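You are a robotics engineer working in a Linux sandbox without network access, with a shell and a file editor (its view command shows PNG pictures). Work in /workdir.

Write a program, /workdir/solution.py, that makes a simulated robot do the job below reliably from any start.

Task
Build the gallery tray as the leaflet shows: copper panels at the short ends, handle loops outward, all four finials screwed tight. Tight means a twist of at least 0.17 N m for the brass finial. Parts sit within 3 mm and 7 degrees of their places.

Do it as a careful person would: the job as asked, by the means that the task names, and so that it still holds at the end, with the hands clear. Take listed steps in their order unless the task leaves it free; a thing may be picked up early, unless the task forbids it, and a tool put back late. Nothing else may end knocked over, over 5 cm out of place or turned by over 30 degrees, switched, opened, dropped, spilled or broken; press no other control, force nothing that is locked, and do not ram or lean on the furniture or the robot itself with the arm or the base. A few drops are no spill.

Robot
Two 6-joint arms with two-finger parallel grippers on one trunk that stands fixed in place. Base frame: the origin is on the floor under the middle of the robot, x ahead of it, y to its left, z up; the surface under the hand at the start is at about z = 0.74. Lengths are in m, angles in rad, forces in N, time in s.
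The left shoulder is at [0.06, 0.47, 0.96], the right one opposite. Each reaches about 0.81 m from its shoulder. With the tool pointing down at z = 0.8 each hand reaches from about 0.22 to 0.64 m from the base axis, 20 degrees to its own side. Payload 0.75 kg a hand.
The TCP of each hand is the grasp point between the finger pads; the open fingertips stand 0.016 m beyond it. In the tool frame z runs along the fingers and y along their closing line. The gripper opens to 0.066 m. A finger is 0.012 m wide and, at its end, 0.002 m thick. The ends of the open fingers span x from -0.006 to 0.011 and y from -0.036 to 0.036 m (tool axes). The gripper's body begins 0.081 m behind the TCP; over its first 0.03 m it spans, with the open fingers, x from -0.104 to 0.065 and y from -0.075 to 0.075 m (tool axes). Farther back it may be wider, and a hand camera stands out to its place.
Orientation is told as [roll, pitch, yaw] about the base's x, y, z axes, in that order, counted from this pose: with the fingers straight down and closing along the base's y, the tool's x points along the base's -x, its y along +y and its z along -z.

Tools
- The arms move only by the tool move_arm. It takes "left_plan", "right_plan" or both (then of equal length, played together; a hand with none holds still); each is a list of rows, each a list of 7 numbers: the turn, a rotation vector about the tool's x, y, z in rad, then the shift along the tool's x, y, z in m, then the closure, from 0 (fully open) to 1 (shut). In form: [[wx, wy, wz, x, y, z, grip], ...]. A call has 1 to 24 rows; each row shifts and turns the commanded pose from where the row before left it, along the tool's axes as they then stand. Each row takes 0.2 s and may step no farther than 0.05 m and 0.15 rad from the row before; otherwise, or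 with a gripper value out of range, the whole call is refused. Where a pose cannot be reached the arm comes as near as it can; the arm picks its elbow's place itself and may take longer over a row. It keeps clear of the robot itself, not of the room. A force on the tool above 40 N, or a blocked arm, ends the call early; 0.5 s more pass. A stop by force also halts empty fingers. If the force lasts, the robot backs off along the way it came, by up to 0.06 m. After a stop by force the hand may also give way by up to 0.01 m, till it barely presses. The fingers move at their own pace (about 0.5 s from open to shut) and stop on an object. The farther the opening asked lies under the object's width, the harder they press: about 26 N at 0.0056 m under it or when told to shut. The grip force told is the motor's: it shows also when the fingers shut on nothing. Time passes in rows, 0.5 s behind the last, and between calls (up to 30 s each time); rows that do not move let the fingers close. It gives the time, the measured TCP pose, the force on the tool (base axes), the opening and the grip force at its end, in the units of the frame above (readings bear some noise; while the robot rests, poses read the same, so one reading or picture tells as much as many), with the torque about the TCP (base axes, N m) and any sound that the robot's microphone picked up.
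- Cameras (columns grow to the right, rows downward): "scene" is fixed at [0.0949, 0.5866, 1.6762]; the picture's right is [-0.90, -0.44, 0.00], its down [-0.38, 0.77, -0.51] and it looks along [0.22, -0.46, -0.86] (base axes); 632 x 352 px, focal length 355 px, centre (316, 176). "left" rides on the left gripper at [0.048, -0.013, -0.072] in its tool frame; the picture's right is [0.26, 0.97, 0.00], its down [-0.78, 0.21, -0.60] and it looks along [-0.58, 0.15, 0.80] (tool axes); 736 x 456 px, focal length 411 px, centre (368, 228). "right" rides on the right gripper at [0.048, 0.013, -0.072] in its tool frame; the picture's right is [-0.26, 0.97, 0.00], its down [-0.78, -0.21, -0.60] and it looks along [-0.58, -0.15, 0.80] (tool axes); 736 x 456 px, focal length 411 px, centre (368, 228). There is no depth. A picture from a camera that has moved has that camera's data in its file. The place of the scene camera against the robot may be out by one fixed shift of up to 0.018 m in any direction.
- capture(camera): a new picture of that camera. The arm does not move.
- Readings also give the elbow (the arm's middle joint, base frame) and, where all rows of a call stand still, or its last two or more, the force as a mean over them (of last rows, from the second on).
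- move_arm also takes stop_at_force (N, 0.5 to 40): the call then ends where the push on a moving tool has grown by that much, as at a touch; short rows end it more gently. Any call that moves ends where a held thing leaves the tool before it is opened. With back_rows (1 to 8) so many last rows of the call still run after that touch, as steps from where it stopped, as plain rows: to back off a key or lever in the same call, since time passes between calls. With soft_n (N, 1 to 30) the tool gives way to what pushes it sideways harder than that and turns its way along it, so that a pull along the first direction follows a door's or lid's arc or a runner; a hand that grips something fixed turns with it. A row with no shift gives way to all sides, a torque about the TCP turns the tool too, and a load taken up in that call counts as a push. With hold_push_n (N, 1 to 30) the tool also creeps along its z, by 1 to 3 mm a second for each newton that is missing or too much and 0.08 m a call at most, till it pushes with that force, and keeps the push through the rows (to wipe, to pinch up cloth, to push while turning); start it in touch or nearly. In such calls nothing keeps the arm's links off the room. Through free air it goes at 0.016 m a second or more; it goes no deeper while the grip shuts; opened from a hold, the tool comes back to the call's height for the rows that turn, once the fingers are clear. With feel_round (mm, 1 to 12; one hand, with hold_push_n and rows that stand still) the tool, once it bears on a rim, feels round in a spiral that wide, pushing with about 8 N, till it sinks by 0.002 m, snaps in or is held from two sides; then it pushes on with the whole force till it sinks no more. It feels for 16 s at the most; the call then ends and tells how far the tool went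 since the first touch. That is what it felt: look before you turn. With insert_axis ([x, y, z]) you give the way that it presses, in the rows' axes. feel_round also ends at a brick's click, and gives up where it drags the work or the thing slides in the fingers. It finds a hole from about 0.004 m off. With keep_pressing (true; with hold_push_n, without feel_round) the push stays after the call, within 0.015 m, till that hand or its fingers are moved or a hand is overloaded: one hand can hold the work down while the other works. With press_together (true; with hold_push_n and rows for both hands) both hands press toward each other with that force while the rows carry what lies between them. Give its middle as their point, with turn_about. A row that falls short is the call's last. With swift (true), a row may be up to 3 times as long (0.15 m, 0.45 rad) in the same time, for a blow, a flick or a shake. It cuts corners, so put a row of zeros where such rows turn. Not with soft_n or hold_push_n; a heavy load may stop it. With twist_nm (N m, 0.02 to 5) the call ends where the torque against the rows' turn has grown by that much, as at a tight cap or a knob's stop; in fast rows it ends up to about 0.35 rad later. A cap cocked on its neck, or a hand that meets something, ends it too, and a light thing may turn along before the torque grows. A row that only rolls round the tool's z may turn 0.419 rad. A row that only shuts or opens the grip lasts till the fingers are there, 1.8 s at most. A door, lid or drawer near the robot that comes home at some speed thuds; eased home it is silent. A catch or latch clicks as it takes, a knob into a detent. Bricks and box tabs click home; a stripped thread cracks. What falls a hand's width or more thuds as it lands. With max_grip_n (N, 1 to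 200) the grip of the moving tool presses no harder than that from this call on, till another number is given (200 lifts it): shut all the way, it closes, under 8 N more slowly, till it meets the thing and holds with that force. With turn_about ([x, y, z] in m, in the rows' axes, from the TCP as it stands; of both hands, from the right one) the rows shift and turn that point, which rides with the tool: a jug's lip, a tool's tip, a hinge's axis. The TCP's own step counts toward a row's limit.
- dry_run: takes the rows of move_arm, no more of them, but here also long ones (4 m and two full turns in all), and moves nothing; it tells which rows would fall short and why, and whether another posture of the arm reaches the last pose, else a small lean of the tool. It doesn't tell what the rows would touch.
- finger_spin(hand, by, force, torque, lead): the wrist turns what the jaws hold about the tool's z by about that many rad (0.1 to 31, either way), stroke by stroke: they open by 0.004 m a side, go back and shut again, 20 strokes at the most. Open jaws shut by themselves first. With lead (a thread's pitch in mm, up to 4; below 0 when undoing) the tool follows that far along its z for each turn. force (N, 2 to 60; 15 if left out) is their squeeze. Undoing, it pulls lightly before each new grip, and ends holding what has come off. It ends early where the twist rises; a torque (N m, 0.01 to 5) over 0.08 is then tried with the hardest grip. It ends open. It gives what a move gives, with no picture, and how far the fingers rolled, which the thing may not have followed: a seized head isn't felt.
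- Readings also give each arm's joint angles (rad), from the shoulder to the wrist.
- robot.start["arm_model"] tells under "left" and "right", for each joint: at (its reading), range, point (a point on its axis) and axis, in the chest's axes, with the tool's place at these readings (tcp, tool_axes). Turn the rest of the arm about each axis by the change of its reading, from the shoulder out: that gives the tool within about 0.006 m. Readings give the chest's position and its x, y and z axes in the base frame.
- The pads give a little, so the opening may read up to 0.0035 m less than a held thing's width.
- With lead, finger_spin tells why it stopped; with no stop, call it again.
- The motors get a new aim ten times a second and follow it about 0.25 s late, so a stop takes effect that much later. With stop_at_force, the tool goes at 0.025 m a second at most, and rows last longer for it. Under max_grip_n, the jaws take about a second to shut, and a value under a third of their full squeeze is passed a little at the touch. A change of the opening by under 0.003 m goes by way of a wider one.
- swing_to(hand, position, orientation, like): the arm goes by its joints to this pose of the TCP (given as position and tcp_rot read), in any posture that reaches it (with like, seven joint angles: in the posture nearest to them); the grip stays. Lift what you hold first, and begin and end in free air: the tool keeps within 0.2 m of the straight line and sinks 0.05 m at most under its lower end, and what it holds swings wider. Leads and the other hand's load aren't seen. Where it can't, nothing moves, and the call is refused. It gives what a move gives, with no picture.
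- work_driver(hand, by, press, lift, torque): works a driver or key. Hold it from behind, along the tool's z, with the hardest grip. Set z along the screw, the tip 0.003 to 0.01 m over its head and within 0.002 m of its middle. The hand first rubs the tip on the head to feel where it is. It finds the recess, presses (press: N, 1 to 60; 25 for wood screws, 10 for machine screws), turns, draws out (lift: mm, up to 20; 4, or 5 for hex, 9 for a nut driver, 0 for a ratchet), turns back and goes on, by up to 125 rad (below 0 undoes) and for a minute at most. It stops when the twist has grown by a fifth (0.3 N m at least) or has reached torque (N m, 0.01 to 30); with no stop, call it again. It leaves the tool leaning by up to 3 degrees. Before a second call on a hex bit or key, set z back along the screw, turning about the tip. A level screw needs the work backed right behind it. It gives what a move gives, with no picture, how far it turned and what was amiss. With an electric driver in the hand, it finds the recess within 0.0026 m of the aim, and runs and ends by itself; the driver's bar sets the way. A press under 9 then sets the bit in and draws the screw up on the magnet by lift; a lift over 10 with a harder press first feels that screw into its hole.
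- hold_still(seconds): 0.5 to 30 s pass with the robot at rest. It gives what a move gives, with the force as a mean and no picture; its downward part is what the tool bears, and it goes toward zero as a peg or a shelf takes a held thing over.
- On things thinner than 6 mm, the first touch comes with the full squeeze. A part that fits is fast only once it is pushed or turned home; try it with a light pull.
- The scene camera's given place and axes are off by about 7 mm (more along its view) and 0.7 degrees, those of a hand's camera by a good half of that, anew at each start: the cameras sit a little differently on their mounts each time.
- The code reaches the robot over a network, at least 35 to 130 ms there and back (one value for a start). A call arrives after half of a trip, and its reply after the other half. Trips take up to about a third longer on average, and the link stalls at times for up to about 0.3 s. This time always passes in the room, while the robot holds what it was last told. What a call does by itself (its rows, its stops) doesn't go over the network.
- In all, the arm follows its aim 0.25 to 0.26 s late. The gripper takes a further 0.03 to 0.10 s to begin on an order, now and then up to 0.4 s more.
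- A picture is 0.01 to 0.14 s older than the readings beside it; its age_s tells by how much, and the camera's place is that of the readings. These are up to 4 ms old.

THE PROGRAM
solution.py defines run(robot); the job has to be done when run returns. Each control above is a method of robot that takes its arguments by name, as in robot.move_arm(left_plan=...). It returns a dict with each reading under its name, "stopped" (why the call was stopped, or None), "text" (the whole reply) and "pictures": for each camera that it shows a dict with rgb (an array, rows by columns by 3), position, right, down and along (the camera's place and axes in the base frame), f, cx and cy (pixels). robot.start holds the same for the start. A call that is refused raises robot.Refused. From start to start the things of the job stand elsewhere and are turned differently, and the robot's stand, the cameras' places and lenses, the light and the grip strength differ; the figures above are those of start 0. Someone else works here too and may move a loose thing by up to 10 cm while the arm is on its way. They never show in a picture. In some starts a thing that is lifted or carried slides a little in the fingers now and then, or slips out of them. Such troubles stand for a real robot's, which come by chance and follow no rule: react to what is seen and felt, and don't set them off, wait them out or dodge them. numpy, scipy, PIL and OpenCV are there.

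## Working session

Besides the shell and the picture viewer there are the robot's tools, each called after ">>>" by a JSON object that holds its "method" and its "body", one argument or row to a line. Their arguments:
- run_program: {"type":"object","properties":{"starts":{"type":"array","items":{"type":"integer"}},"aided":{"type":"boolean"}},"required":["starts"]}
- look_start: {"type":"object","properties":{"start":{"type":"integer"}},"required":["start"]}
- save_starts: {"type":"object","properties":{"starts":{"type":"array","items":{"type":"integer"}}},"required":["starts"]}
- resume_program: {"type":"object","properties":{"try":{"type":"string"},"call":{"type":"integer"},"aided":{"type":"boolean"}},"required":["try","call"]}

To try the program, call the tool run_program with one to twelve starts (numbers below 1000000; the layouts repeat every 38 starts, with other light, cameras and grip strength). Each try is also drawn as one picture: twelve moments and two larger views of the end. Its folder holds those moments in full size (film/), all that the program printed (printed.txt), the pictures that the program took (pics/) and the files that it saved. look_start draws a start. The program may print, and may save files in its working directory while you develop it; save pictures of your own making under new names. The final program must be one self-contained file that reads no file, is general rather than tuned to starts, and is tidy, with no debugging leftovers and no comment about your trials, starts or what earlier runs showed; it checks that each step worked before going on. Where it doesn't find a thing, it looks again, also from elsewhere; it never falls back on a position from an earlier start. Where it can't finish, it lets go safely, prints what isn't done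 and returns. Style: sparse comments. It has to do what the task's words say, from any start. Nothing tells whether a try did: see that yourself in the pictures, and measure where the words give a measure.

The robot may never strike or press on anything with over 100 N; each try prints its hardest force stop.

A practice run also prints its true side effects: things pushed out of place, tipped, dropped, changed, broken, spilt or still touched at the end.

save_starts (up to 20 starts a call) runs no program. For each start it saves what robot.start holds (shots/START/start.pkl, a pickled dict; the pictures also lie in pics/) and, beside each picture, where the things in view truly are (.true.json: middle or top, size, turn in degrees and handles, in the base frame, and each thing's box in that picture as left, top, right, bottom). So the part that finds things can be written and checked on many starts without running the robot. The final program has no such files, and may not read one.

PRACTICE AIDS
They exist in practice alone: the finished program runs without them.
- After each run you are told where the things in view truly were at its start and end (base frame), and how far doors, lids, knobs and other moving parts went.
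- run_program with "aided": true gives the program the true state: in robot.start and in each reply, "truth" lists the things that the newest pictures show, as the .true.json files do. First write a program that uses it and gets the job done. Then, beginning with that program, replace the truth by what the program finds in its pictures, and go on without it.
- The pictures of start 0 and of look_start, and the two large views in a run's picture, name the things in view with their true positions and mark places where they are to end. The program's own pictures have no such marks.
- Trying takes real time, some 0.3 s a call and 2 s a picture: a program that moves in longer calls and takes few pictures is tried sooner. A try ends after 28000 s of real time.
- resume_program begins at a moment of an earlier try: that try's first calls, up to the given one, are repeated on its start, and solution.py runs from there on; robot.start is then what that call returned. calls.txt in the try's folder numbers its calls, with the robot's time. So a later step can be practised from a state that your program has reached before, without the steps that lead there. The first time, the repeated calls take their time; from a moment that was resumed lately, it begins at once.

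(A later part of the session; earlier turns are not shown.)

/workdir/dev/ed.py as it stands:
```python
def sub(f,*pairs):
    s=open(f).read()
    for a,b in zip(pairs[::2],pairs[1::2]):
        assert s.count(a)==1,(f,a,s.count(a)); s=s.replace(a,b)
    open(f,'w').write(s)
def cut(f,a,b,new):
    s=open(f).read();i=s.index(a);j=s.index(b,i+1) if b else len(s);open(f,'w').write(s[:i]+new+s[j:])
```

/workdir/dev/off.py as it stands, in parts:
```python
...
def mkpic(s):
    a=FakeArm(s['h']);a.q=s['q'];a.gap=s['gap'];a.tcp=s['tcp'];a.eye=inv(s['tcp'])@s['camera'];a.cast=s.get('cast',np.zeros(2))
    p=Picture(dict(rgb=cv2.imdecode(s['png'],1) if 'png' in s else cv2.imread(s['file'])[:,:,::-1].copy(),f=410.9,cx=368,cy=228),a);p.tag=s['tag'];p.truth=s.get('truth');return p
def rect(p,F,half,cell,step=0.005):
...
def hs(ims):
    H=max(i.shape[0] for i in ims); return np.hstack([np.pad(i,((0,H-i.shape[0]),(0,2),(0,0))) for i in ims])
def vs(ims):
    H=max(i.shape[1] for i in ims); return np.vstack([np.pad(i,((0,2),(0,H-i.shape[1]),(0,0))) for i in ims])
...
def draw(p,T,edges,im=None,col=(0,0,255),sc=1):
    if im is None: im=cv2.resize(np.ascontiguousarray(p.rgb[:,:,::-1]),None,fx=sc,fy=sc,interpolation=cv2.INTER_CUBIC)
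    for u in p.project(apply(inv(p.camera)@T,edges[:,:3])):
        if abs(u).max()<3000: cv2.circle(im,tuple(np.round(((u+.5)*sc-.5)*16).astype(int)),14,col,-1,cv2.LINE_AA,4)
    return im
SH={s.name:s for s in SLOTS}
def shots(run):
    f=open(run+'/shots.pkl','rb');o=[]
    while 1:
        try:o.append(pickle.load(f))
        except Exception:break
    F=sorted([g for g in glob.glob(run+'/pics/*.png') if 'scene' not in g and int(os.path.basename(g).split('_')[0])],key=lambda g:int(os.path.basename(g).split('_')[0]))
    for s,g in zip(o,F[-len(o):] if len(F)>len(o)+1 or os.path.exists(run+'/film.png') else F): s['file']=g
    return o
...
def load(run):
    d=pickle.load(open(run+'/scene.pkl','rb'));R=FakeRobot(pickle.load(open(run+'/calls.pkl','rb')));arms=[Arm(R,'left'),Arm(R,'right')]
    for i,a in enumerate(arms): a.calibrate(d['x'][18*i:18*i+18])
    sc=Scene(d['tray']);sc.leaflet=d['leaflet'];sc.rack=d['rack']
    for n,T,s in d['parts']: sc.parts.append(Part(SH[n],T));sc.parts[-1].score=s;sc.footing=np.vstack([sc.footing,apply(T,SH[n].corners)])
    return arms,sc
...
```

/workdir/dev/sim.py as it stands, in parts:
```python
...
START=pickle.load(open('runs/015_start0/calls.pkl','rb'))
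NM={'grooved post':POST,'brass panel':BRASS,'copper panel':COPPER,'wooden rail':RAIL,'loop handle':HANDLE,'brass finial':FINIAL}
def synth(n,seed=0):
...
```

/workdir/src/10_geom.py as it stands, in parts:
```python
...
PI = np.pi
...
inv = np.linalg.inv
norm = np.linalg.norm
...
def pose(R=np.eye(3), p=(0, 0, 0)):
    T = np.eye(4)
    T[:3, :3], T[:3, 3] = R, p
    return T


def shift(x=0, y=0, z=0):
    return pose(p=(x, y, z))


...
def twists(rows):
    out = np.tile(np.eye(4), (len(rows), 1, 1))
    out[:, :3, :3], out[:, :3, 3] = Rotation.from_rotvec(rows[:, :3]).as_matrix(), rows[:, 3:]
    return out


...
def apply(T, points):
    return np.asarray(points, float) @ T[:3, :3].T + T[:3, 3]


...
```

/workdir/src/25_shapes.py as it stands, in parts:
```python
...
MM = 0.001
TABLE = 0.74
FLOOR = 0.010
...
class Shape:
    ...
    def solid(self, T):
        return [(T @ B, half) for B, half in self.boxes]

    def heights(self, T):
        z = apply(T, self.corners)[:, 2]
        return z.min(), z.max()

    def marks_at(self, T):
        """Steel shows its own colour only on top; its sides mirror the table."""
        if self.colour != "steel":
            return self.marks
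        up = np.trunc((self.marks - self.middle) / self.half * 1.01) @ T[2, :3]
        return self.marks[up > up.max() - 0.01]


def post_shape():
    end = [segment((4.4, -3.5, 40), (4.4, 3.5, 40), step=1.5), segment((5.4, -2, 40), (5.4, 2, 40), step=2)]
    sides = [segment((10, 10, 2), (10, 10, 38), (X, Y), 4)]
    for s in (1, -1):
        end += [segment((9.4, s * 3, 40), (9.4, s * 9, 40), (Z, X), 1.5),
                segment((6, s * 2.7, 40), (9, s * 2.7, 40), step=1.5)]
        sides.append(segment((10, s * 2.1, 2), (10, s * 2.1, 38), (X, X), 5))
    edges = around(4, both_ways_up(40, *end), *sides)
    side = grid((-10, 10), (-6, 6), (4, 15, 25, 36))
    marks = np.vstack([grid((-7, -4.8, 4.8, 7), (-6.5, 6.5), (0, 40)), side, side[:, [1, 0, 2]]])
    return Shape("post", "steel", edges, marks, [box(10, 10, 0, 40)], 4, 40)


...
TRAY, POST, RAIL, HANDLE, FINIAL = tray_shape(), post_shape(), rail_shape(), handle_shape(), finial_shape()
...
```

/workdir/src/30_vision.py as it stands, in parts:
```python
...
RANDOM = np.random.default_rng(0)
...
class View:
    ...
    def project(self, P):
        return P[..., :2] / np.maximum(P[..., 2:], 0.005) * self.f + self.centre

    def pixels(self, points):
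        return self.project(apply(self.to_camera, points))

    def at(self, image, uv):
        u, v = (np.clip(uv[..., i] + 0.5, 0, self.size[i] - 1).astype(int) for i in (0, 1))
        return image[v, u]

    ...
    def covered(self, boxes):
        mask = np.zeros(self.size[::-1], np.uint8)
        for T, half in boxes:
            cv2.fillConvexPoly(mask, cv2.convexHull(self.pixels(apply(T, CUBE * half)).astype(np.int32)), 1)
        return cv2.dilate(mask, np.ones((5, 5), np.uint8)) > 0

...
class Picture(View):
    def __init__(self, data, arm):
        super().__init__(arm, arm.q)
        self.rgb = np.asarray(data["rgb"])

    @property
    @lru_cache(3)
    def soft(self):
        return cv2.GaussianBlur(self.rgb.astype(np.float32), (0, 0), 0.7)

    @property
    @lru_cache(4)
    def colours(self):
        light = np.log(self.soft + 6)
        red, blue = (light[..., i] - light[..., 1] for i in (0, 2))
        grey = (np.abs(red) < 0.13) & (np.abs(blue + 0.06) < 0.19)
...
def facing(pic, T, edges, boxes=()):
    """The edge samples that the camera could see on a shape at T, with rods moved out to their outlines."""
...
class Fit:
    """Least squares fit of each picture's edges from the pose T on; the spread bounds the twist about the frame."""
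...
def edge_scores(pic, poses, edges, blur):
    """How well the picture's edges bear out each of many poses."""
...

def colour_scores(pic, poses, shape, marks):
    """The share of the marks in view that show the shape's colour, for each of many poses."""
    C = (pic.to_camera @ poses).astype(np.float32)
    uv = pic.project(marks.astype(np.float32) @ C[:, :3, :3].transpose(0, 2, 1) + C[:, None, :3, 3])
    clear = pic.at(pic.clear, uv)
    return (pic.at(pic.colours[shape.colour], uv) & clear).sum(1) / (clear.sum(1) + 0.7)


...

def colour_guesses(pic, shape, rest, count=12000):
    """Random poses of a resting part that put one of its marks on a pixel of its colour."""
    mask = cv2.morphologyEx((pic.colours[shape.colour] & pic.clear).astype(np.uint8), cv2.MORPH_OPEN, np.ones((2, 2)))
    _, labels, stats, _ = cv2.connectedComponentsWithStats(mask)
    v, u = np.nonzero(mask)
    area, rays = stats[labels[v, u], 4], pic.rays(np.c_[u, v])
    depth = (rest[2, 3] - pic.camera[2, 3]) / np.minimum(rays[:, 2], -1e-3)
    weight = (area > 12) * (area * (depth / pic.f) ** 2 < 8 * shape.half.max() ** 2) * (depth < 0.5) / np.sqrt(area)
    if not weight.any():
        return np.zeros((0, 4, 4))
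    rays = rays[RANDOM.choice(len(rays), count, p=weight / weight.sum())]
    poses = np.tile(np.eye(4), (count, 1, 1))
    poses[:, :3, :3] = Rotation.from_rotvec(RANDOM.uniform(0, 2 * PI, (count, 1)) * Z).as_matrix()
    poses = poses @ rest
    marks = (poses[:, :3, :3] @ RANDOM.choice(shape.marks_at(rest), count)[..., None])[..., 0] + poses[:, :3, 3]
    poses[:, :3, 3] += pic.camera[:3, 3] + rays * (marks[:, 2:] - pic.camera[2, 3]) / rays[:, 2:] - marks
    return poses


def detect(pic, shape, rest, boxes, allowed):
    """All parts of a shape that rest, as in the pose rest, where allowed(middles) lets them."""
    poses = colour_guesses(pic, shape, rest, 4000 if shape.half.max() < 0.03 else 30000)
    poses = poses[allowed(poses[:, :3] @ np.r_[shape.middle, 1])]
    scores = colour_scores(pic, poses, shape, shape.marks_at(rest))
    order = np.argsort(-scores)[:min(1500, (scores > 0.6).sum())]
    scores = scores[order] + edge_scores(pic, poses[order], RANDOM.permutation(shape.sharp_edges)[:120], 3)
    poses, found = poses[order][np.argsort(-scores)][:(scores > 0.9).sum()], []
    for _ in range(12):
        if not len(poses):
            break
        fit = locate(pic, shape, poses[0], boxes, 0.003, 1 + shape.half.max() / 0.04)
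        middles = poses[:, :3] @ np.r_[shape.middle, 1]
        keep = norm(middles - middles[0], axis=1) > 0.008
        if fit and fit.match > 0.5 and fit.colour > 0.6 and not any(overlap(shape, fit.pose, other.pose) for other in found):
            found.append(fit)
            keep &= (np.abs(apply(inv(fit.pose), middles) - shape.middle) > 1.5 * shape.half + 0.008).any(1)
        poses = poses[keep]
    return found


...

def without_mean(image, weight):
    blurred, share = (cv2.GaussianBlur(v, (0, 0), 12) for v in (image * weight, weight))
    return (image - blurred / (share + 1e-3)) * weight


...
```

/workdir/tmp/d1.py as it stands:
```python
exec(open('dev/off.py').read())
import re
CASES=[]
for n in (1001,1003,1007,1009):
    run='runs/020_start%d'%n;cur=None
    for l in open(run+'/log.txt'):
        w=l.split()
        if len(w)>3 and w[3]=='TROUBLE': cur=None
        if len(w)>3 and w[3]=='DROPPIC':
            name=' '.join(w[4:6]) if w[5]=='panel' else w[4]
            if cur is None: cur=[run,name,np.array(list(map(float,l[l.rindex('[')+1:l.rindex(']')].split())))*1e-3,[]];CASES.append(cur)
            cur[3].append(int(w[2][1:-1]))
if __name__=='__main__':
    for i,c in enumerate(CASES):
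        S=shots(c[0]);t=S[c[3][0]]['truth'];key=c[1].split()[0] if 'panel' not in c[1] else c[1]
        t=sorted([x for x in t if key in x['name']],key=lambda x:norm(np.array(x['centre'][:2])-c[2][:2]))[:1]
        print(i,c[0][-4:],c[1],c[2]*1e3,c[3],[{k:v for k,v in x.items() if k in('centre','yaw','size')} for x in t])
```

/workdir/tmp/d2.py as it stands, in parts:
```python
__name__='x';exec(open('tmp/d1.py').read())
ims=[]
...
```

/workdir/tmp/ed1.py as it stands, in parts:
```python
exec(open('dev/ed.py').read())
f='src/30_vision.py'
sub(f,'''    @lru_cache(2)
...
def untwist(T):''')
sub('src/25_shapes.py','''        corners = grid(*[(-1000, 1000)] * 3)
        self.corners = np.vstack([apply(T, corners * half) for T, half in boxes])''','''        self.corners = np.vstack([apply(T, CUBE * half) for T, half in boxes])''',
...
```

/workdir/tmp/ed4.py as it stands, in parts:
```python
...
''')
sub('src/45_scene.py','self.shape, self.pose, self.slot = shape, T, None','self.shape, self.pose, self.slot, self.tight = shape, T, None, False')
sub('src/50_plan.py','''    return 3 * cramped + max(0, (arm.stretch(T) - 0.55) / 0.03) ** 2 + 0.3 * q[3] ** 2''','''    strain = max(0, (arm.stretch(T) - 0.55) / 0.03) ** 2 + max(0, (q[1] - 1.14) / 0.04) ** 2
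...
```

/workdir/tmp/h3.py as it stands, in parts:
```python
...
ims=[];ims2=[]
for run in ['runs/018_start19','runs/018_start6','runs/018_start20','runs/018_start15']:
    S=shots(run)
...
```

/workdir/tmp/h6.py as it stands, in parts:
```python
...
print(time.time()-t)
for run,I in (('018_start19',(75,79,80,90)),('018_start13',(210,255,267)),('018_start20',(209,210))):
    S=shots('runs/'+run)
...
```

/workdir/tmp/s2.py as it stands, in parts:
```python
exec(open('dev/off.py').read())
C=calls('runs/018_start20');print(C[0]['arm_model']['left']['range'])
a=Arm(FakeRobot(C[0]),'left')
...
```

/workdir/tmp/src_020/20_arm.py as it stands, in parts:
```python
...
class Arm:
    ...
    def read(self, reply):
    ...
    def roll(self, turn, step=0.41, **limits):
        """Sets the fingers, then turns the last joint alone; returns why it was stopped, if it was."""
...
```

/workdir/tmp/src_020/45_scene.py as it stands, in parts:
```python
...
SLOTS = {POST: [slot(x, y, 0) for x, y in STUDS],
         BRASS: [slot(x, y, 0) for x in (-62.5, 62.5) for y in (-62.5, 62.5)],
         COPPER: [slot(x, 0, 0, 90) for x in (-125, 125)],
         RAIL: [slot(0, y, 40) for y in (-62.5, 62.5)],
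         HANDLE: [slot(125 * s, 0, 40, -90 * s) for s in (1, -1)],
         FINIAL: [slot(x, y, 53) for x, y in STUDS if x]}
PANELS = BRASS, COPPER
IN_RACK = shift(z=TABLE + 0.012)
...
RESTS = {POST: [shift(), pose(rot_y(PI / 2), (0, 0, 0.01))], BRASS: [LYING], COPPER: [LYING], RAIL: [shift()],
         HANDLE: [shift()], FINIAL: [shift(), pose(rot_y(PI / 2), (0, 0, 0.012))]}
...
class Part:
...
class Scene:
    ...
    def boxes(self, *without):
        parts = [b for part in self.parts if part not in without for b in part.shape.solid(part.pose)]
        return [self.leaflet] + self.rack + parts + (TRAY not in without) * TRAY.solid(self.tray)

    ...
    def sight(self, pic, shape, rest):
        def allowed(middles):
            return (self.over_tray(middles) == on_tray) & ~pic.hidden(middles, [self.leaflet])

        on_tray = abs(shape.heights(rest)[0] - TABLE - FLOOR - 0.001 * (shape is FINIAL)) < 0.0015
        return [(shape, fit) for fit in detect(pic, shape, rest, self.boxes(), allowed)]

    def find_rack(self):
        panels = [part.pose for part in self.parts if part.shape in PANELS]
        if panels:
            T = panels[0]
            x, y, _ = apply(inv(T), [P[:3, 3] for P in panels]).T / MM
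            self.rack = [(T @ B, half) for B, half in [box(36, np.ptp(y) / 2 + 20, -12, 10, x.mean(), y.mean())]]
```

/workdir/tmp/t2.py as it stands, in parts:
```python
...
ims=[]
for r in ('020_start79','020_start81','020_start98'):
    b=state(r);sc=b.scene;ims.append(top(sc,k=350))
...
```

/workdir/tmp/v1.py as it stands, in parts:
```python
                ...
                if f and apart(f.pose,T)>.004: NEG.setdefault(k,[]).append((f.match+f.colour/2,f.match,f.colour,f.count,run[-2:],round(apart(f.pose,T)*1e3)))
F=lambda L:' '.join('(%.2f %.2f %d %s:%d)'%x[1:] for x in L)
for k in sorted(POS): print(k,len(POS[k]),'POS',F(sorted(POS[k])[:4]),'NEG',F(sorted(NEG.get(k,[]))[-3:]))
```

View /workdir/tmp/a.png

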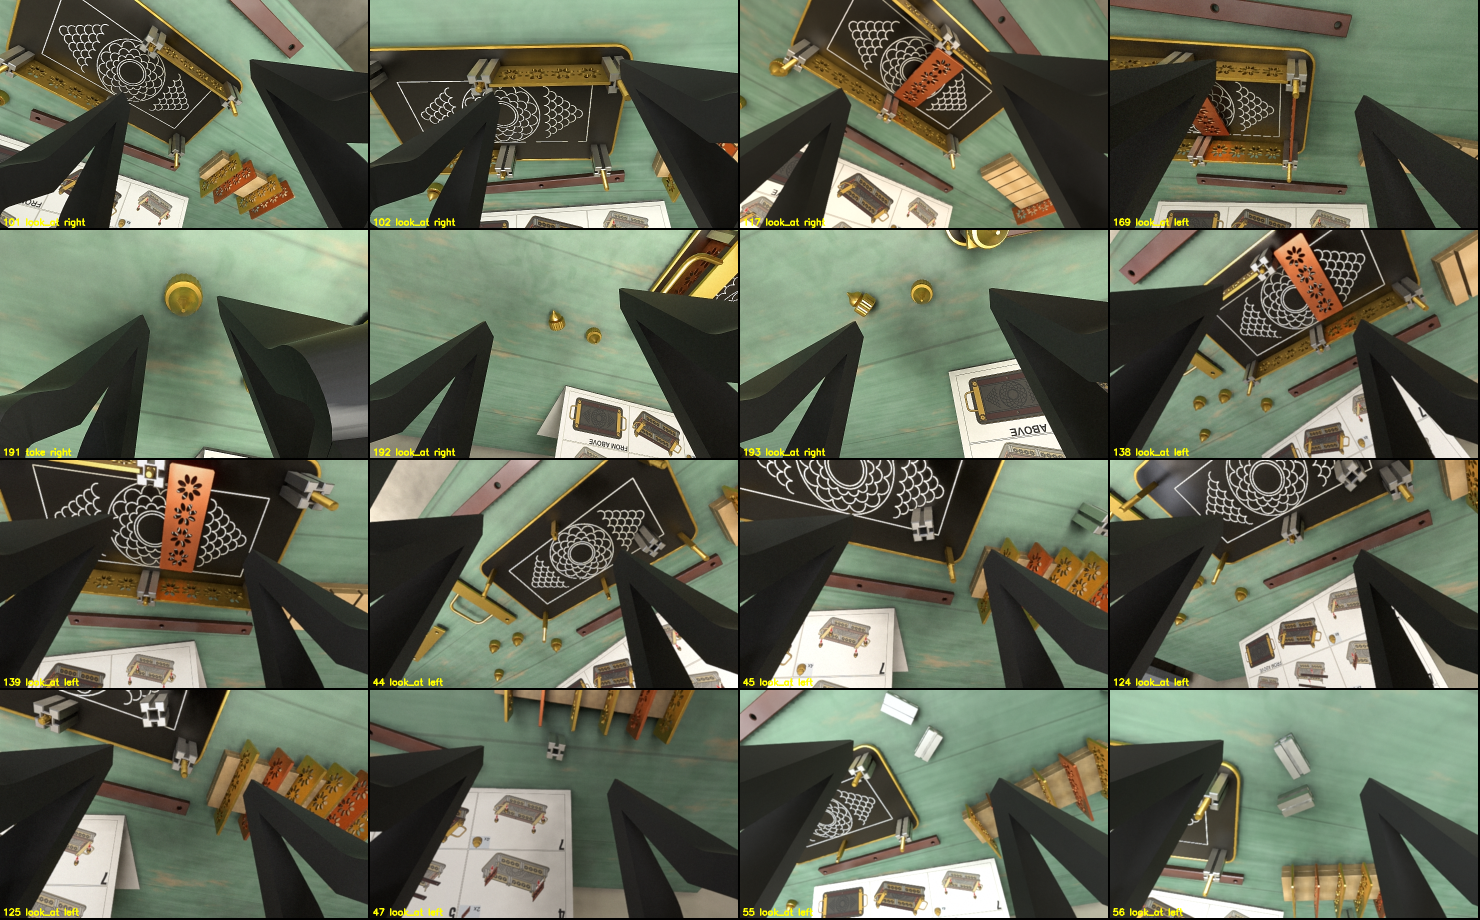

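```bash
cd /workdir && export OMP_NUM_THREADS=1; cat > tmp/ed2.py <<'E'
exec(open('dev/ed.py').read())
f='src/30_vision.py'
cut(f,'def colour_guesses(','def detect(','''def blobs(pic, shape, mask, level):
    """The pixels of the mask, each with a weight that is 0 where its patch is too small or large for the shape."""
    mask = cv2.morphologyEx((mask & pic.clear).astype(np.uint8), cv2.MORPH_OPEN, np.ones((2, 2)))
    _, labels, stats, _ = cv2.connectedComponentsWithStats(mask)
    v, u = np.nonzero(mask)
    area, rays = stats[labels[v, u], 4], pic.rays(np.c_[u, v])
    depth = (level - pic.camera[2, 3]) / np.minimum(rays[:, 2], -1e-3)
    return rays, (area > 12) * (area * (depth / pic.f) ** 2 < 8 * shape.half.max() ** 2) * (depth < 0.5) / np.sqrt(area)


def colour_guesses(pic, shape, mask, poses):
    """Spins the poses at random and slides each till one of its marks is on a pixel of the mask."""
    rays, weight = blobs(pic, shape, mask, poses[:, 2, 3].mean())
    if not weight.any():
        return poses[:0]
    rays = rays[RANDOM.choice(len(rays), len(poses), p=weight / weight.sum())]
    poses = twists(RANDOM.uniform(0, 2 * PI, (len(poses), 1)) * np.eye(6)[2]) @ poses
    chances = shape.coloured(poses) * RANDOM.random((len(poses), len(shape.marks)))
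    marks = (poses[:, :3, :3] @ shape.marks[chances.argmax(1), :, None])[..., 0] + poses[:, :3, 3]
    poses[:, :3, 3] += pic.camera[:3, 3] + rays * (marks[:, 2:] - pic.camera[2, 3]) / rays[:, 2:] - marks
    return poses


''')
sub(f,'''    poses = colour_guesses(pic, shape, rest, 4000 if shape.half.max() < 0.03 else 30000)
''','''    poses = np.tile(rest, (4000 if shape.half.max() < 0.03 else 30000, 1, 1))
    poses = colour_guesses(pic, shape, pic.colours[shape.colour], poses)
''','''def without_mean(''','''def tumbled_poses(shape, rests, count=20000):
    """Random ways to lie: half of them as in one of the rests, the others leaning at any height."""
    poses = RANDOM.choice(rests, count)
    leaning = twists(np.c_[RANDOM.normal(size=(count // 2, 3)) * 0.45, np.zeros((count // 2, 3))]) @ poses[::2]
    leaning[:, :3, 3] = Z * (TABLE + RANDOM.exponential(0.02, (count // 2, 1))
                             - (leaning[:, 2:3, :3] @ shape.corners.T).min(2))
    return np.concatenate([poses[1::2], leaning])


def find_tumbled(shape, rests, hints, boxes):
    """Fits of a part in any pose to several pictures. A picture's hint is 1 where it shows unexplained colour."""
    edges, centre = RANDOM.permutation(shape.sharp_edges)[:100], shift(*shape.middle)
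    spread = np.r_[np.minimum(1 / np.hypot(*[np.roll(shape.half, k) for k in (1, 2)]), 45), 1, 1, 1]

    def colour(poses, blur):
        shown = shape.coloured(poses)
        found = sum(pic.at(cv2.GaussianBlur(hint, (0, 0), blur), mark_pixels(pic, poses, shape.marks))
                    for pic, hint in hints.items())
        return (found * shown).sum(1) / shown.sum(1) / len(hints)

    def score(poses, blur):
        return colour(poses, blur) + sum(edge_scores(pic, poses, edges, blur) for pic in hints) / len(hints)

    poses = np.concatenate([colour_guesses(pic, shape, hint > 0.9, tumbled_poses(shape, rests)) for pic, hint in hints.items()])
    if len(poses) == 0:
        return []
    poses = poses[np.argsort(-colour(poses, 3))[:4000]]
    scores = score(poses, 3)
    for keep, step, blur in (120, 4, 3), (80, 3, 3), (60, 3, 3), (40, 2, 3), (30, 2, 3), (20, 1.5, 1.5), (12, 1, 1.5), (12, 0.6, 1.5):
        steps = RANDOM.normal(size=(2400 // keep, 6)) * spread * step * MM * RANDOM.random((2400 // keep, 1))
        steps[0] = 0
        tries = poses[np.argsort(-scores)[:keep], None] @ (centre @ twists(steps) @ inv(centre))
        scores = score(tries.reshape(-1, 4, 4), blur).reshape(keep, -1)
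        poses, scores = tries[np.arange(keep), scores.argmax(1)], scores.max(1)
    fits = [Fit({pic: facing(pic, T, shape.edges, boxes + shape.solid(T)) for pic in hints}, T, T @ centre, spread * 0.003)
            for T in poses]
    for fit in fits:
        fit.colour = colour(fit.pose[None], 0.7)[0]
    return sorted(fits, key=lambda fit: -fit.match - fit.colour)


def without_mean(''','''def colour_scores(pic, poses, shape, marks):
    """The share of the marks in view that show the shape's colour, for each of many poses."""
    C = (pic.to_camera @ poses).astype(np.float32)
    uv = pic.project(marks.astype(np.float32) @ C[:, :3, :3].transpose(0, 2, 1) + C[:, None, :3, 3])
''','''def mark_pixels(pic, poses, marks):
    C = (pic.to_camera @ poses).astype(np.float32)
    return pic.project(marks.astype(np.float32) @ C[:, :3, :3].transpose(0, 2, 1) + C[:, None, :3, 3])


def colour_scores(pic, poses, shape, marks):
    """The share of the marks in view that show the shape's colour, for each of many poses."""
    uv = mark_pixels(pic, poses, marks)
''')
cut('src/25_shapes.py','    def marks_at(','def post_shape','''    def coloured(self, poses):
        """Which marks show the colour. Steel does so only on top; its sides mirror the table."""
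        up = poses[..., 2, :3] @ np.trunc((self.marks - self.middle) / self.half * 1.01).T
        return (up > up.max(-1, keepdims=True) - 0.01) | (self.colour != "steel")

    def marks_at(self, T):
        return self.marks[self.coloured(T)]


''')
sub('src/45_scene.py','''    def find_rack(self):''','''    def rests(self, shape):
        return [shift(z=z) @ T for T in RESTS[shape] for z in (TABLE, TABLE + FLOOR)] + [IN_RACK] * (shape in PANELS)

    def hint(self, pic, shape):
        """1 where the picture shows the shape's colour and nothing known explains it, 0.4 where it cannot tell."""
        known = [self.leaflet] + TRAY.solid(self.tray)[1:] * (shape.colour == "brass")
        alike, other = ([b for part in self.parts if (part.shape.colour == shape.colour) == same
                         for b in part.shape.solid(part.pose)] for same in (True, False))
        unsure = pic.covered(known + alike) | ~pic.clear
        return np.where(pic.colours[shape.colour] & ~unsure, 1, 0.4 * (unsure | pic.covered(other))).astype(np.float32)

    def find_rack(self):''')
E
python3 tmp/ed2.py; cat > tmp/d3.py <<'E'
__name__='x';exec(open('tmp/d1.py').read())
for r,n,ps in [('018_start1','brass panel',[101,102]),('018_start13','copper panel',[117,169]),('018_start15','finial',[192,193]),('018_start20','copper panel',[138,139]),('020_start20','post',[44,45]),('020_start20','post',[108,109]),('020_start20','post',[124,125]),('020_start107','post',[47,54]),('020_start81','post',[55,56]),('020_start98','post',[75,76]),('020_start98','post',[94,95]),('020_start1003','post',[44,46]),('018_start1','post',[56,57]),('018_start13','post',[55,56]),('018_start15','post',[44,46]),('018_start13','handle',[221,222])]:
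    CASES.append(['runs/'+r,n,None,ps])
def case(i):
    run,name,pt,ps=CASES[i];S=shots(run);_,sc=load(run);W,P=S[ps[0]]['scene'];sc.tray=W;sc.parts=[Part(SH[n],T) for n,T,_ in P]
    for p,(n,T,seated) in zip(sc.parts,P):
        if seated: p.slot=min(SLOTS[p.shape],key=lambda S:norm(apply(W@S,p.shape.middle)-p.middle))
    return sc,SH[name],[mkpic(S[k]) for k in ps[:3]]
if 'd3' in sys.argv[0]:
  ims=[]
  for i in eval(sys.argv[1]):
    sc,sh,pics=case(i);t=time.time()
    fits=find_tumbled(sh,sc.rests(sh),{p:sc.hint(p,sh) for p in pics},sc.boxes())
    if not fits: print(i,'none');continue
    f=fits[0];m=apply(f.pose,sh.middle)
    print(i,sh.name,'%.2f %.2f %d'%(f.match,f.colour,f.count),m*1e3,np.abs(f.pose[2,:3]),'low %.1f'%(sh.heights(f.pose)[0]*1e3),'agree',sum(norm(apply(g.pose,sh.middle)-m)<.002 for g in fits),'%.1fs'%(time.time()-t),(f.doubt*1e3).round(1))
    for p in pics[:2]:
        e=facing(p,f.pose,sh.edges,sh.solid(f.pose));c=p.pixels(m);r=int(max(40,sh.half.max()*1.3/.26*411));im=cv2.getRectSubPix(draw(p,f.pose,e[::2]),(2*r,2*r),tuple(c.tolist()));im=cv2.resize(im,(185,185),interpolation=cv2.INTER_AREA);cv2.putText(im,str(i),(3,15),0,.5,(0,255,255),1);ims.append(im)
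  cv2.imwrite('tmp/a.png',vs([hs(ims[i:i+8]) for i in range(0,len(ims),8)]))
E
python3 tmp/d3.py "[0,1,2,3,11,20,22,30,31,32,33,41,42,44,24,14,25,28,39,43]+list(range(45,57))"
```

```text
0 brass panel 0.85 0.85 357 [356.05  58.25 769.06] [0.01 0.   1.  ] low 749.0 agree 4 0.9s [2.1 4.8 1.7 0.1 0.1 0.2]
1 brass panel 0.78 0.97 351 [488.56 364.12 771.9 ] [0. 0. 1.] low 752.3 agree 12 0.9s [2.5 3.1 0.9 0.1 0.  0.1]
2 copper panel 0.70 1.00 338 [491.17 383.57 766.89] [0.01 0.97 0.25] low 760.2 agree 10 0.9s [5.6 1.5 2.9 0.1 0.1 0.1]
3 copper panel 0.80 0.85 358 [479.72 292.98 771.33] [0. 0. 1.] low 751.8 agree 12 0.9s [2.6 3.1 0.9 0.1 0.  0.1]
11 brass panel 0.78 0.83 291 [473.95 271.45 771.75] [0.   0.01 1.  ] low 752.1 agree 12 0.8s [2.5 3.8 1.4 0.1 0.1 0.1]
20 brass panel 0.94 0.53 274 [450.61 249.13 741.27] [0.01 1.   0.01] low 739.3 agree 9 0.7s [9.4 1.6 5.1 0.1 0.2 0. ]
22 brass panel 0.71 0.91 318 [420.94 307.38 767.19] [0.01 0.96 0.28] low 759.7 agree 2 0.8s [5.1 1.5 2.9 0.1 0.1 0.1]
30 brass panel 0.66 0.98 341 [489.28 181.26 753.9 ] [0.02 0.78 0.62] low 739.5 agree 1 0.8s [3.3 2.6 2.1 0.1 0.1 0.1]
31 brass panel 0.69 0.92 306 [485.1  301.7  767.17] [0.   0.98 0.22] low 761.4 agree 1 0.8s [6.8 1.5 3.1 0.1 0.1 0.1]
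32 copper panel 0.75 1.00 315 [481.42 376.64 763.11] [0.   1.   0.02] low 761.1 agree 12 0.8s [7.3 1.3 2.9 0.1 0.1 0. ]
33 copper panel 0.82 1.00 396 [484.96 266.74 764.98] [0.01 1.   0.09] low 761.2 agree 11 0.9s [6.3 1.1 2.7 0.1 0.1 0. ]
41 brass panel 0.88 0.94 282 [394.68 -40.61 768.32] [0.02 0.01 1.  ] low 747.9 agree 5 0.6s [2.3 5.5 2.5 0.1 0.1 0.3]
42 copper panel 0.64 0.88 176 [413.61  11.75 770.46] [0.37 0.93 0.03] low 747.6 agree 2 0.5s [10.1  2.2  2.8  0.2  0.2  0.1]
44 copper panel 0.94 0.95 297 [406.39  38.16 753.2 ] [0.03 1.   0.01] low 750.0 agree 12 0.6s [14.7  1.3  4.5  0.1  0.3  0. ]
24 rail 0.46 0.79 192 [421.05  22.83 771.05] [0.15 0.01 0.99] low 745.6 agree 1 1.1s [10.   2.9  1.2  0.8  0.1  0.2]
14 rail 0.74 0.52 400 [556.57  57.79 743.71] [0. 0. 1.] low 739.0 agree 11 1.1s [8.5 2.  1.3 0.1 0.1 0.2]
25 handle 0.80 0.75 302 [ 320.   -171.17  751.05] [0. 0. 1.] low 740.0 agree 12 1.0s [13.5  3.2  1.1  0.1  0.1  0.3]
28 finial 0.69 0.86 162 [344.59 -87.53 764.64] [0.01 0.02 1.  ] low 750.4 agree 12 0.8s [10.8 10.3 70.3  0.1  0.1  0.3]
39 finial 0.75 1.00 225 [ 447.23 -286.71  753.31] [0.   0.01 1.  ] low 739.2 agree 12 0.8s [ 9.   8.  90.3  0.1  0.1  0.2]
43 finial 0.54 0.90 68 [ 499.91 -217.43  755.22] [0.81 0.56 0.16] low 739.2 agree 7 0.5s [ 12.3  14.4 133.7   0.3   0.3   0.1]
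45 post 0.31 0.94 73 [419.77 -18.26 765.21] [0.54 0.35 0.77] low 741.0 agree 1 0.7s [ 9.2 20.5 12.   0.7  0.2  0.6]
46 post 0.72 1.00 168 [388.54 507.21 761.47] [0. 0. 1.] low 741.4 agree 12 0.7s [9.2 9.2 7.5 0.2 0.2 0.4]
47 post 0.79 0.93 194 [476.87  -1.01 768.38] [0.01 0.   1.  ] low 748.3 agree 10 0.7s [8.8 8.8 6.3 0.2 0.2 0.5]
48 post 0.39 0.92 45 [839.76 518.95 757.56] [0.86 0.48 0.18] low 740.5 agree 1 0.7s [121.9  15.1  22.6   0.2   2.9   1.2]
49 post 0.74 0.96 108 [423.6  212.43 748.92] [1.   0.01 0.02] low 738.4 agree 6 0.6s [ 7.9 14.7 10.8  0.4  0.2  0.2]
50 post 0.80 1.00 184 [495.38 581.26 748.58] [1.   0.01 0.  ] low 738.5 agree 7 0.7s [ 6.1 11.3  8.8  0.3  0.1  0.1]
51 post 0.65 1.00 157 [333.53 410.62 759.92] [0.   0.01 1.  ] low 739.8 agree 12 0.7s [ 5.9 11.4  8.1  0.2  0.1  0.4]
52 post 0.61 1.00 148 [464.77 556.96 758.95] [0.   0.02 1.  ] low 738.7 agree 12 0.7s [10.6  6.2  9.   0.1  0.2  0.5]
53 post 0.81 1.00 196 [305.04 328.05 759.33] [0.   0.01 1.  ] low 739.2 agree 12 0.7s [9.8 5.4 7.  0.1 0.2 0.4]
54 post 0.85 1.00 84 [454.14 215.13 748.38] [1.   0.07 0.03] low 737.2 agree 7 0.8s [ 7.7 28.3 47.2  1.   0.5  0.5]
55 post 0.82 0.96 124 [429.41 567.71 749.86] [1.   0.   0.02] low 739.4 agree 12 0.7s [ 9.1 14.9  9.3  0.4  0.2  0.1]
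56 handle 0.67 0.92 238 [ 452.84 -241.86  752.43] [0.01 0.1  0.99] low 741.8 agree 2 0.6s [9.2 3.1 1.4 0.3 0.1 0.3]
```

View /workdir/tmp/a.png

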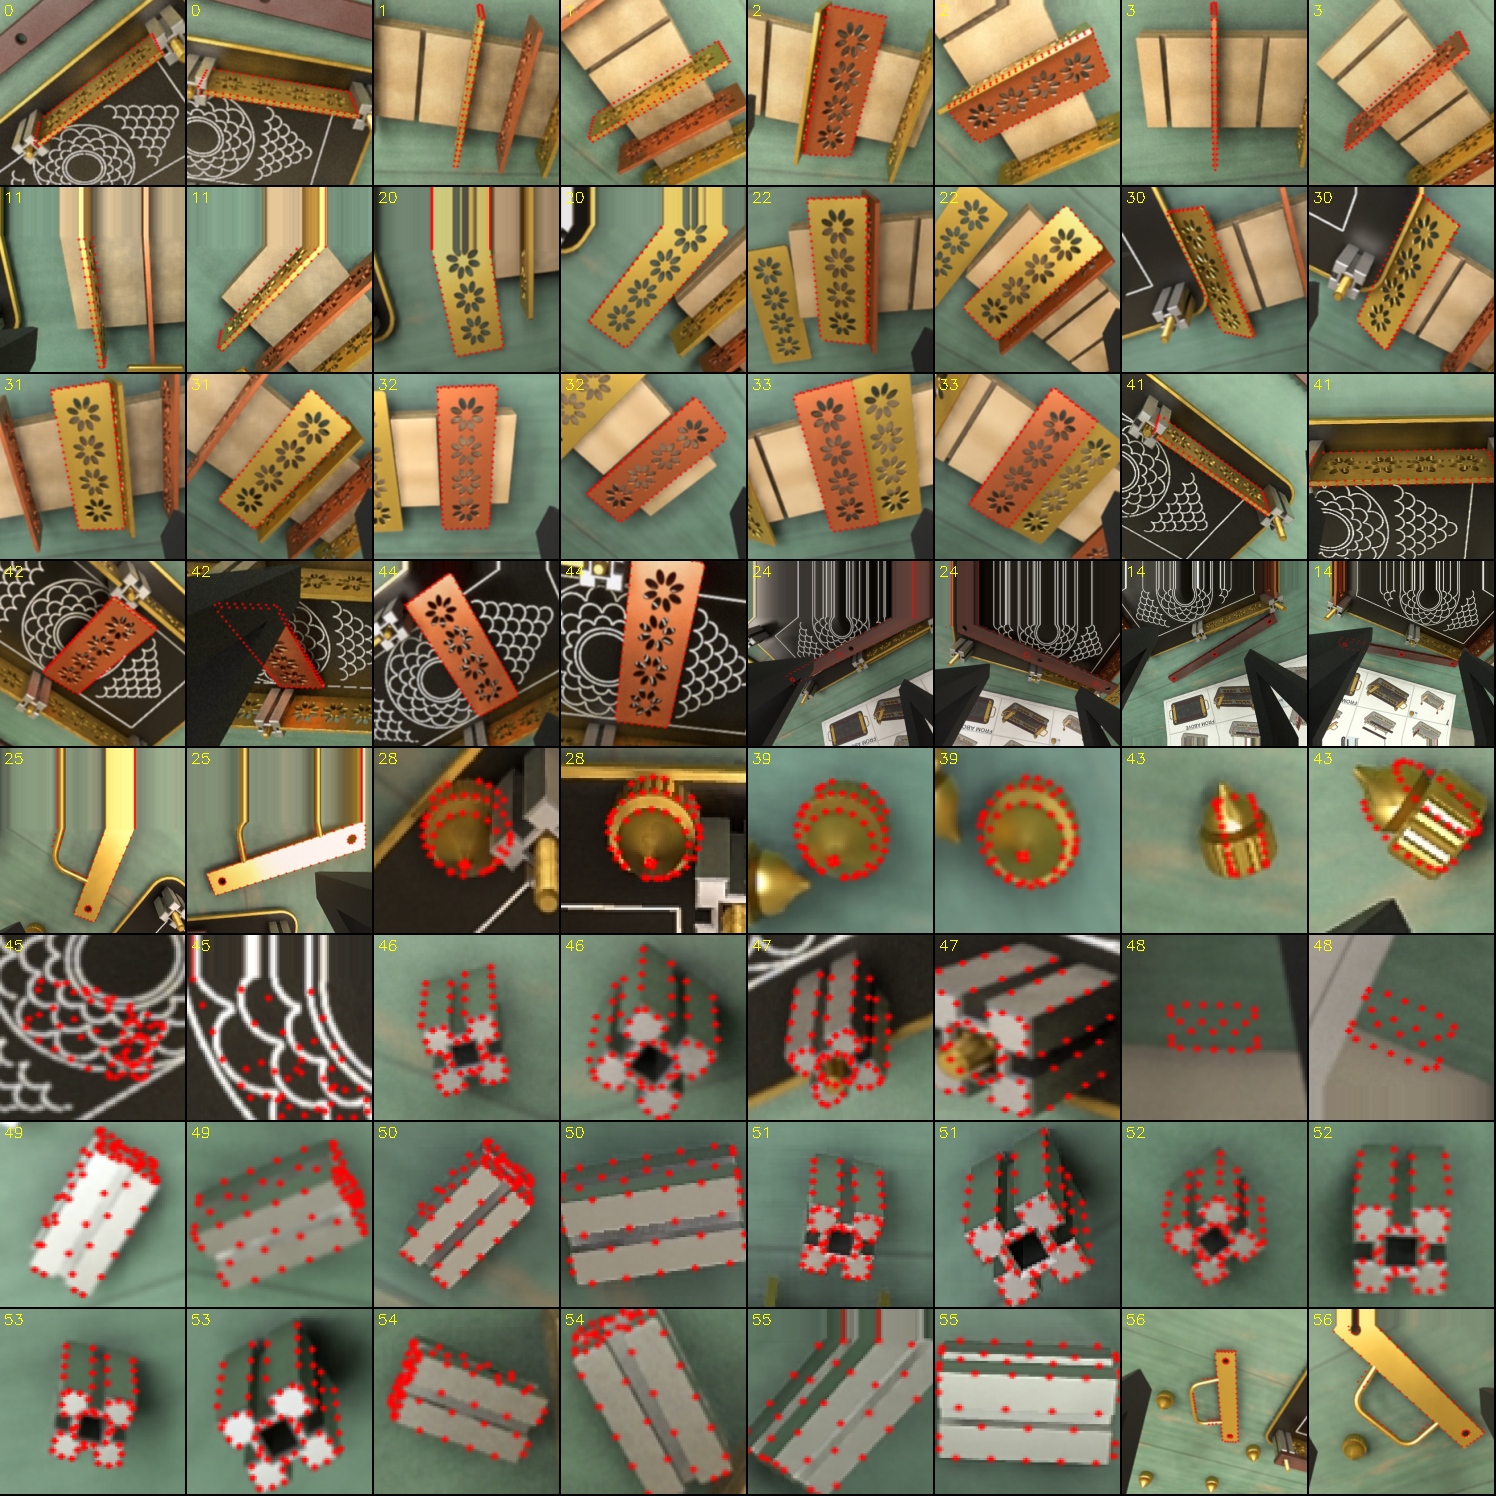

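```bash
cd /workdir && export OMP_NUM_THREADS=1; cat > tmp/ed3.py <<'E'
exec(open('dev/ed.py').read())
f='src/30_vision.py'
sub(f,'''    spread = np.r_[np.minimum(1 / np.hypot(*[np.roll(shape.half, k) for k in (1, 2)]), 45), 1, 1, 1]
''','''    spread = np.r_[np.minimum(1 / np.hypot(*[np.roll(shape.half, k) for k in (1, 2)]), 45), np.maximum(shape.half / 0.03, 1)]
''','def detect(pic, shape, rest, boxes, allowed):','def detect(pic, shape, mask, rest, boxes, allowed):','pic.colours[shape.colour], poses)','mask, poses)',
'''    @property
    @lru_cache(3)
    def thin_edges''','''    def patches(self, colour):
        """Where a colour shows, less the wide grey areas and the tray's inlay, which pass for steel."""
        mask = self.colours[colour]
        if colour != "steel":
            return mask
        light = self.soft[..., 1] * (mask | (self.soft[..., 1] < 50))
        ground, solid = (cv2.morphologyEx(light, cv2.MORPH_OPEN, np.ones((n, n))) for n in (61, 5))
        return mask & ((ground == 0) | (solid > 1.3 * ground + 10))

    @property
    @lru_cache(3)
    def thin_edges''')
sub('src/45_scene.py','np.where(pic.colours[shape.colour] & ~unsure','np.where(pic.patches(shape.colour) & ~unsure',
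'detect(pic, shape, rest, self.boxes(), allowed)','detect(pic, shape, self.hint(pic, shape) > 0.9, rest, self.boxes(), allowed)')
sub('tmp/d3.py','''    fits=find_tumbled(sh,sc.rests(sh),{p:sc.hint(p,sh) for p in pics},sc.boxes())
''','''    H={p:sc.hint(p,sh) for p in pics}
    for k in range(int(os.environ.get('R',1))):
      if k and fits:
        for p in pics: H[p]=H[p]*~p.covered(sh.solid(fits[0].pose))
      fits=find_tumbled(sh,sc.rests(sh),H,sc.boxes())
''')
E
python3 tmp/ed3.py; R=2 python3 tmp/d3.py "[11,39,40,45,49,46,24,28]"; cp tmp/a.png tmp/b.png; python3 tmp/d3.py "[24,24,4,13,34,45,48,47,38,6,16,26,35,36,9,27]"; cat > tmp/d4.py <<'E'
exec(open('tmp/d3.py').read())
ims=[]
for i in (45,48):
    sc,sh,pics=case(i)
    for p in pics: ims.append(cv2.resize((p.rgb[...,::-1]*.6+sc.hint(p,sh)[...,None]**2*[0,0,150]).clip(0,255).astype(np.uint8),None,fx=.5,fy=.5,interpolation=cv2.INTER_AREA))
cv2.imwrite('tmp/a.png',vs([cv2.imread('tmp/b.png'),cv2.imread('tmp/a.png'),hs(ims)]))
E
python3 tmp/d4.py
```

```text
11 brass panel 0.71 0.97 352 [577.95 303.13 767.74] [0.48 0.88 0.  ] low 739.4 agree 3 1.8s [4.5 1.4 1.4 0.2 0.1 0. ]
39 finial 0.42 0.90 62 [ 476.98 -308.29  752.97] [0.86 0.44 0.27] low 736.2 agree 1 1.7s [ 19.6  25.3 134.2   0.7   0.7   0.3]
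40 finial 0.85 0.89 244 [ 543.82 -212.19  753.26] [0.01 0.01 1.  ] low 739.1 agree 12 1.6s [10.   9.5 78.4  0.1  0.1  0.3]
45 post 0.32 0.87 71 [419.66 -21.86 761.16] [0.27 0.34 0.9 ] low 737.0 agree 1 1.3s [17.1 25.2 11.3  0.5  0.4  0.7]
49 post 0.66 0.89 111 [369.99 195.3  748.92] [1.   0.07 0.03] low 737.7 agree 8 1.3s [ 6.2 11.9 20.1  0.5  0.2  0.2]
46 post 0.16 1.00 37 [492.73 497.29 796.64] [0.31 0.55 0.77] low 772.5 agree 1 1.4s [ 18.4  20.9 109.2   1.1   1.7   0.1]
24 rail 0.51 0.39 43 [329.82 -99.78 843.5 ] [0.58 0.36 0.73] low 757.4 agree 1 1.9s [37.8  2.2  4.9  0.4  0.5  0.3]
28 finial 0.28 0.94 54 [ 358.85 -148.25  759.75] [0.98 0.12 0.17] low 749.1 agree 1 1.7s [ 12.3  11.  135.    0.4   0.4   0.1]
24 rail 0.64 0.82 278 [422.17  45.29 774.65] [0.15 0.01 0.99] low 749.1 agree 2 1.0s [9.3 1.5 0.8 0.1 0.1 0.1]
24 rail 0.45 0.82 201 [422.3   45.47 774.65] [0.15 0.1  0.98] low 748.3 agree 2 1.0s [15.4  1.7  0.7  0.1  0.1  0.1]
4 rail 0.59 0.48 295 [585.88  98.92 743.3 ] [0.   0.02 1.  ] low 738.5 agree 12 0.8s [7.8 2.2 1.3 0.1 0.1 0.2]
13 rail 0.70 0.91 363 [288.85 132.98 744.24] [0.   0.05 1.  ] low 739.1 agree 12 1.0s [10.6  1.9  0.9  0.1  0.1  0.2]
34 rail 0.65 0.48 327 [ 598.17 -178.84  743.81] [0.   0.02 1.  ] low 739.1 agree 12 1.1s [7.9 1.9 1.3 0.1 0.1 0.2]
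45 post 0.70 1.00 160 [448.47  85.68 771.44] [0.   0.01 1.  ] low 751.3 agree 5 0.9s [16.5  6.5  9.5  0.1  0.4  0.5]
48 post 0.53 0.62 129 [534.15 382.19 760.4 ] [0.01 0.   1.  ] low 740.3 agree 7 0.9s [11.2 10.7  9.9  0.2  0.2  0.5]
47 post 0.79 0.93 194 [476.81  -0.93 768.55] [0.   0.01 1.  ] low 748.4 agree 11 0.9s [8.8 8.8 6.3 0.2 0.2 0.4]
38 finial 0.83 0.95 241 [ 543.26 -212.35  753.63] [0.01 0.   1.  ] low 739.5 agree 12 0.9s [  9.3   9.2 101.7   0.1   0.1   0.3]
6 handle 0.73 0.96 423 [ 334.44 -454.75  750.73] [0.   0.02 1.  ] low 739.2 agree 12 1.2s [4.5 2.6 1.1 0.1 0.1 0.2]
16 handle 0.78 0.72 310 [ 366.32 -384.76  751.95] [0.   0.03 1.  ] low 740.0 agree 11 1.2s [8.8 4.2 1.5 0.1 0.1 0.2]
26 handle 0.75 0.89 387 [ 315.53 -281.6   752.46] [0.01 0.04 1.  ] low 740.1 agree 12 1.2s [4.9 2.3 1.  0.1 0.  0.2]
35 handle 0.81 0.72 305 [ 397.39 -176.06  750.55] [0.   0.03 1.  ] low 739.7 agree 4 1.1s [10.6  3.3  1.   0.1  0.   0.2]
36 handle 0.70 0.90 402 [ 417.79 -403.51  751.82] [0.01 0.05 1.  ] low 739.1 agree 12 1.1s [7.3 2.4 0.9 0.1 0.  0.2]
9 finial 0.64 0.93 197 [294.48  31.15 754.11] [0. 0. 1.] low 740.1 agree 12 1.0s [ 8.   8.6 79.1  0.1  0.1  0.2]
27 finial 0.81 1.00 243 [ 471.79 -235.54  753.93] [0.   0.01 1.  ] low 739.9 agree 12 1.0s [ 8.9  8.3 86.6  0.1  0.1  0.2]
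```

View /workdir/tmp/a.png

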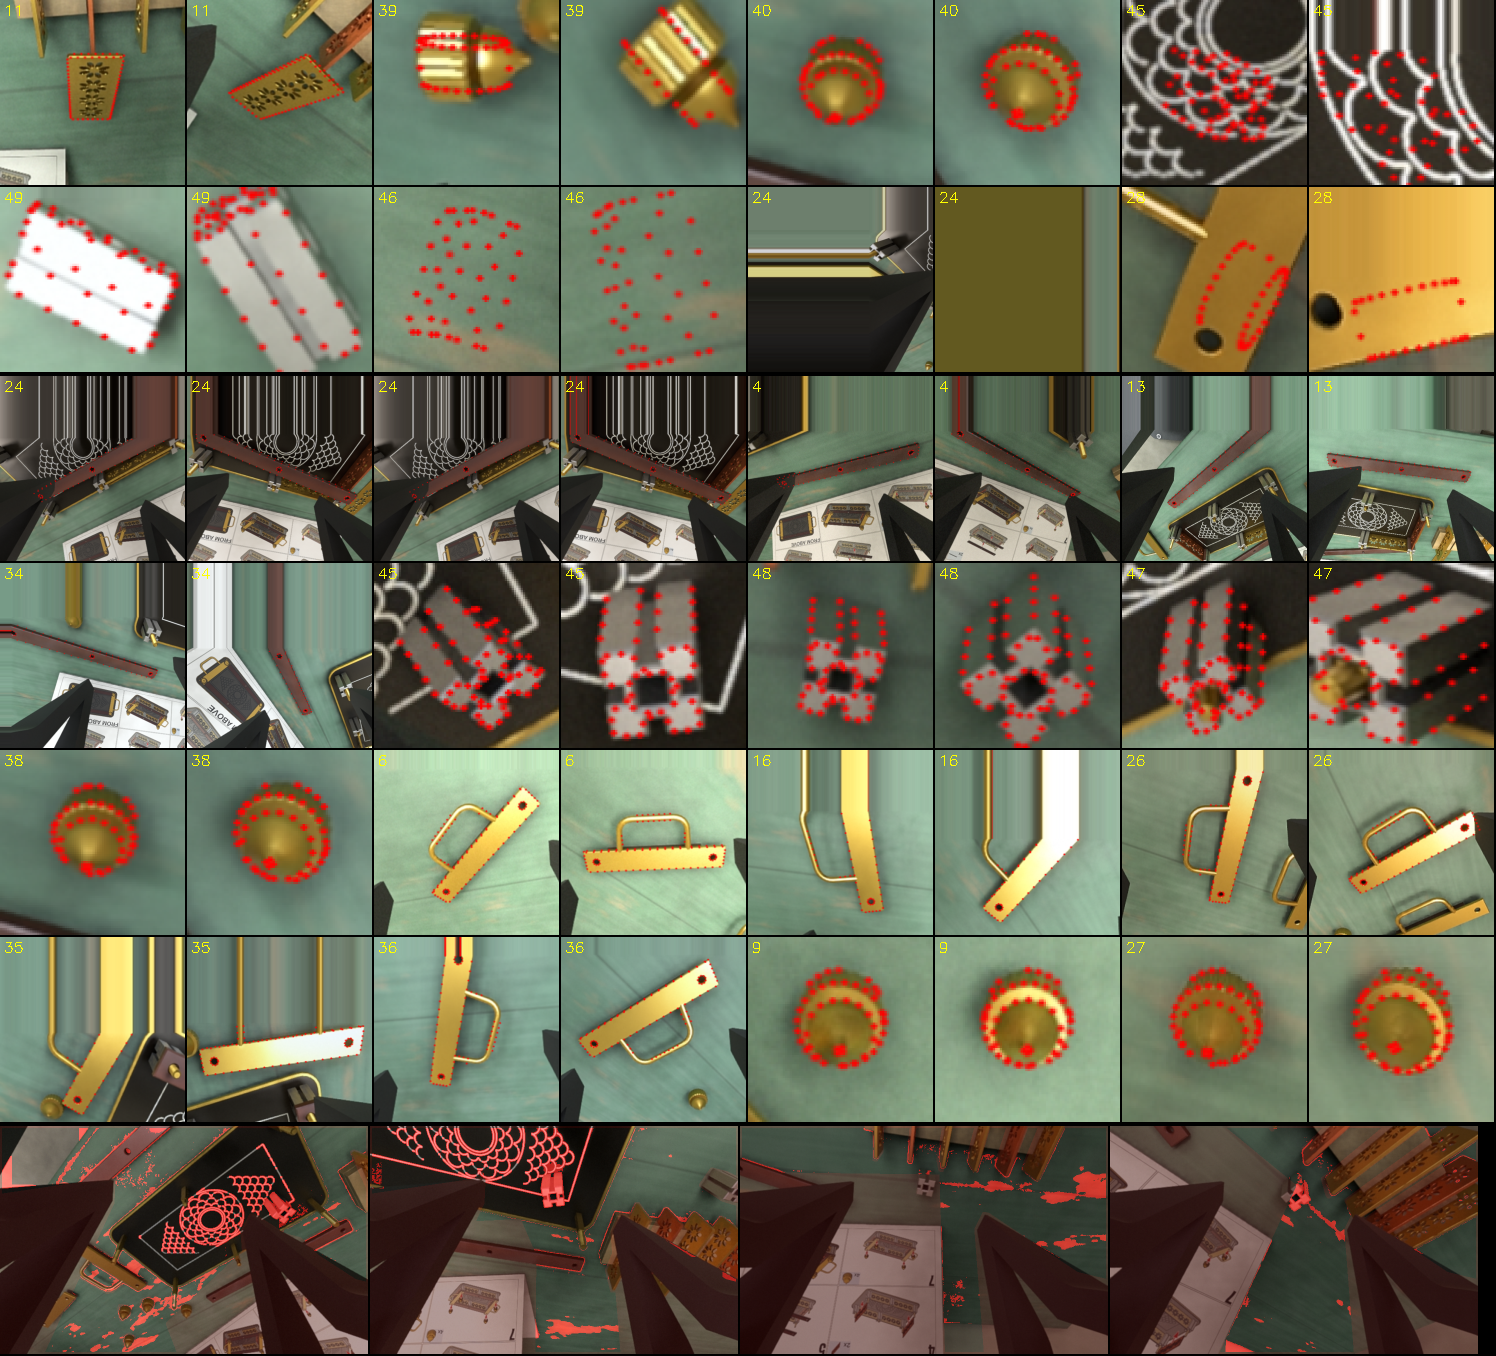

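```bash
cd /workdir && export OMP_NUM_THREADS=1; cat > tmp/d5.py <<'E'
exec(open('tmp/d3.py').read())
sc,sh,pics=case(39);ims=[]
S=shots(CASES[39][0]);pics+=[mkpic(S[CASES[39][3][3]])]
for p in pics:
    ims.append(rect(p,shift(.477,-.307,.752),np.array([.025,.025]),.00014))
sc,sh,pics=case(43)
for p in pics:
    ims.append(rect(p,shift(.5,-.217,.752),np.array([.025,.025]),.00014))
cv2.imwrite('tmp/a.png',vs([hs(ims[:4]),hs(ims[4:])]))
E
python3 tmp/d5.py
```

```text
(no output)
```

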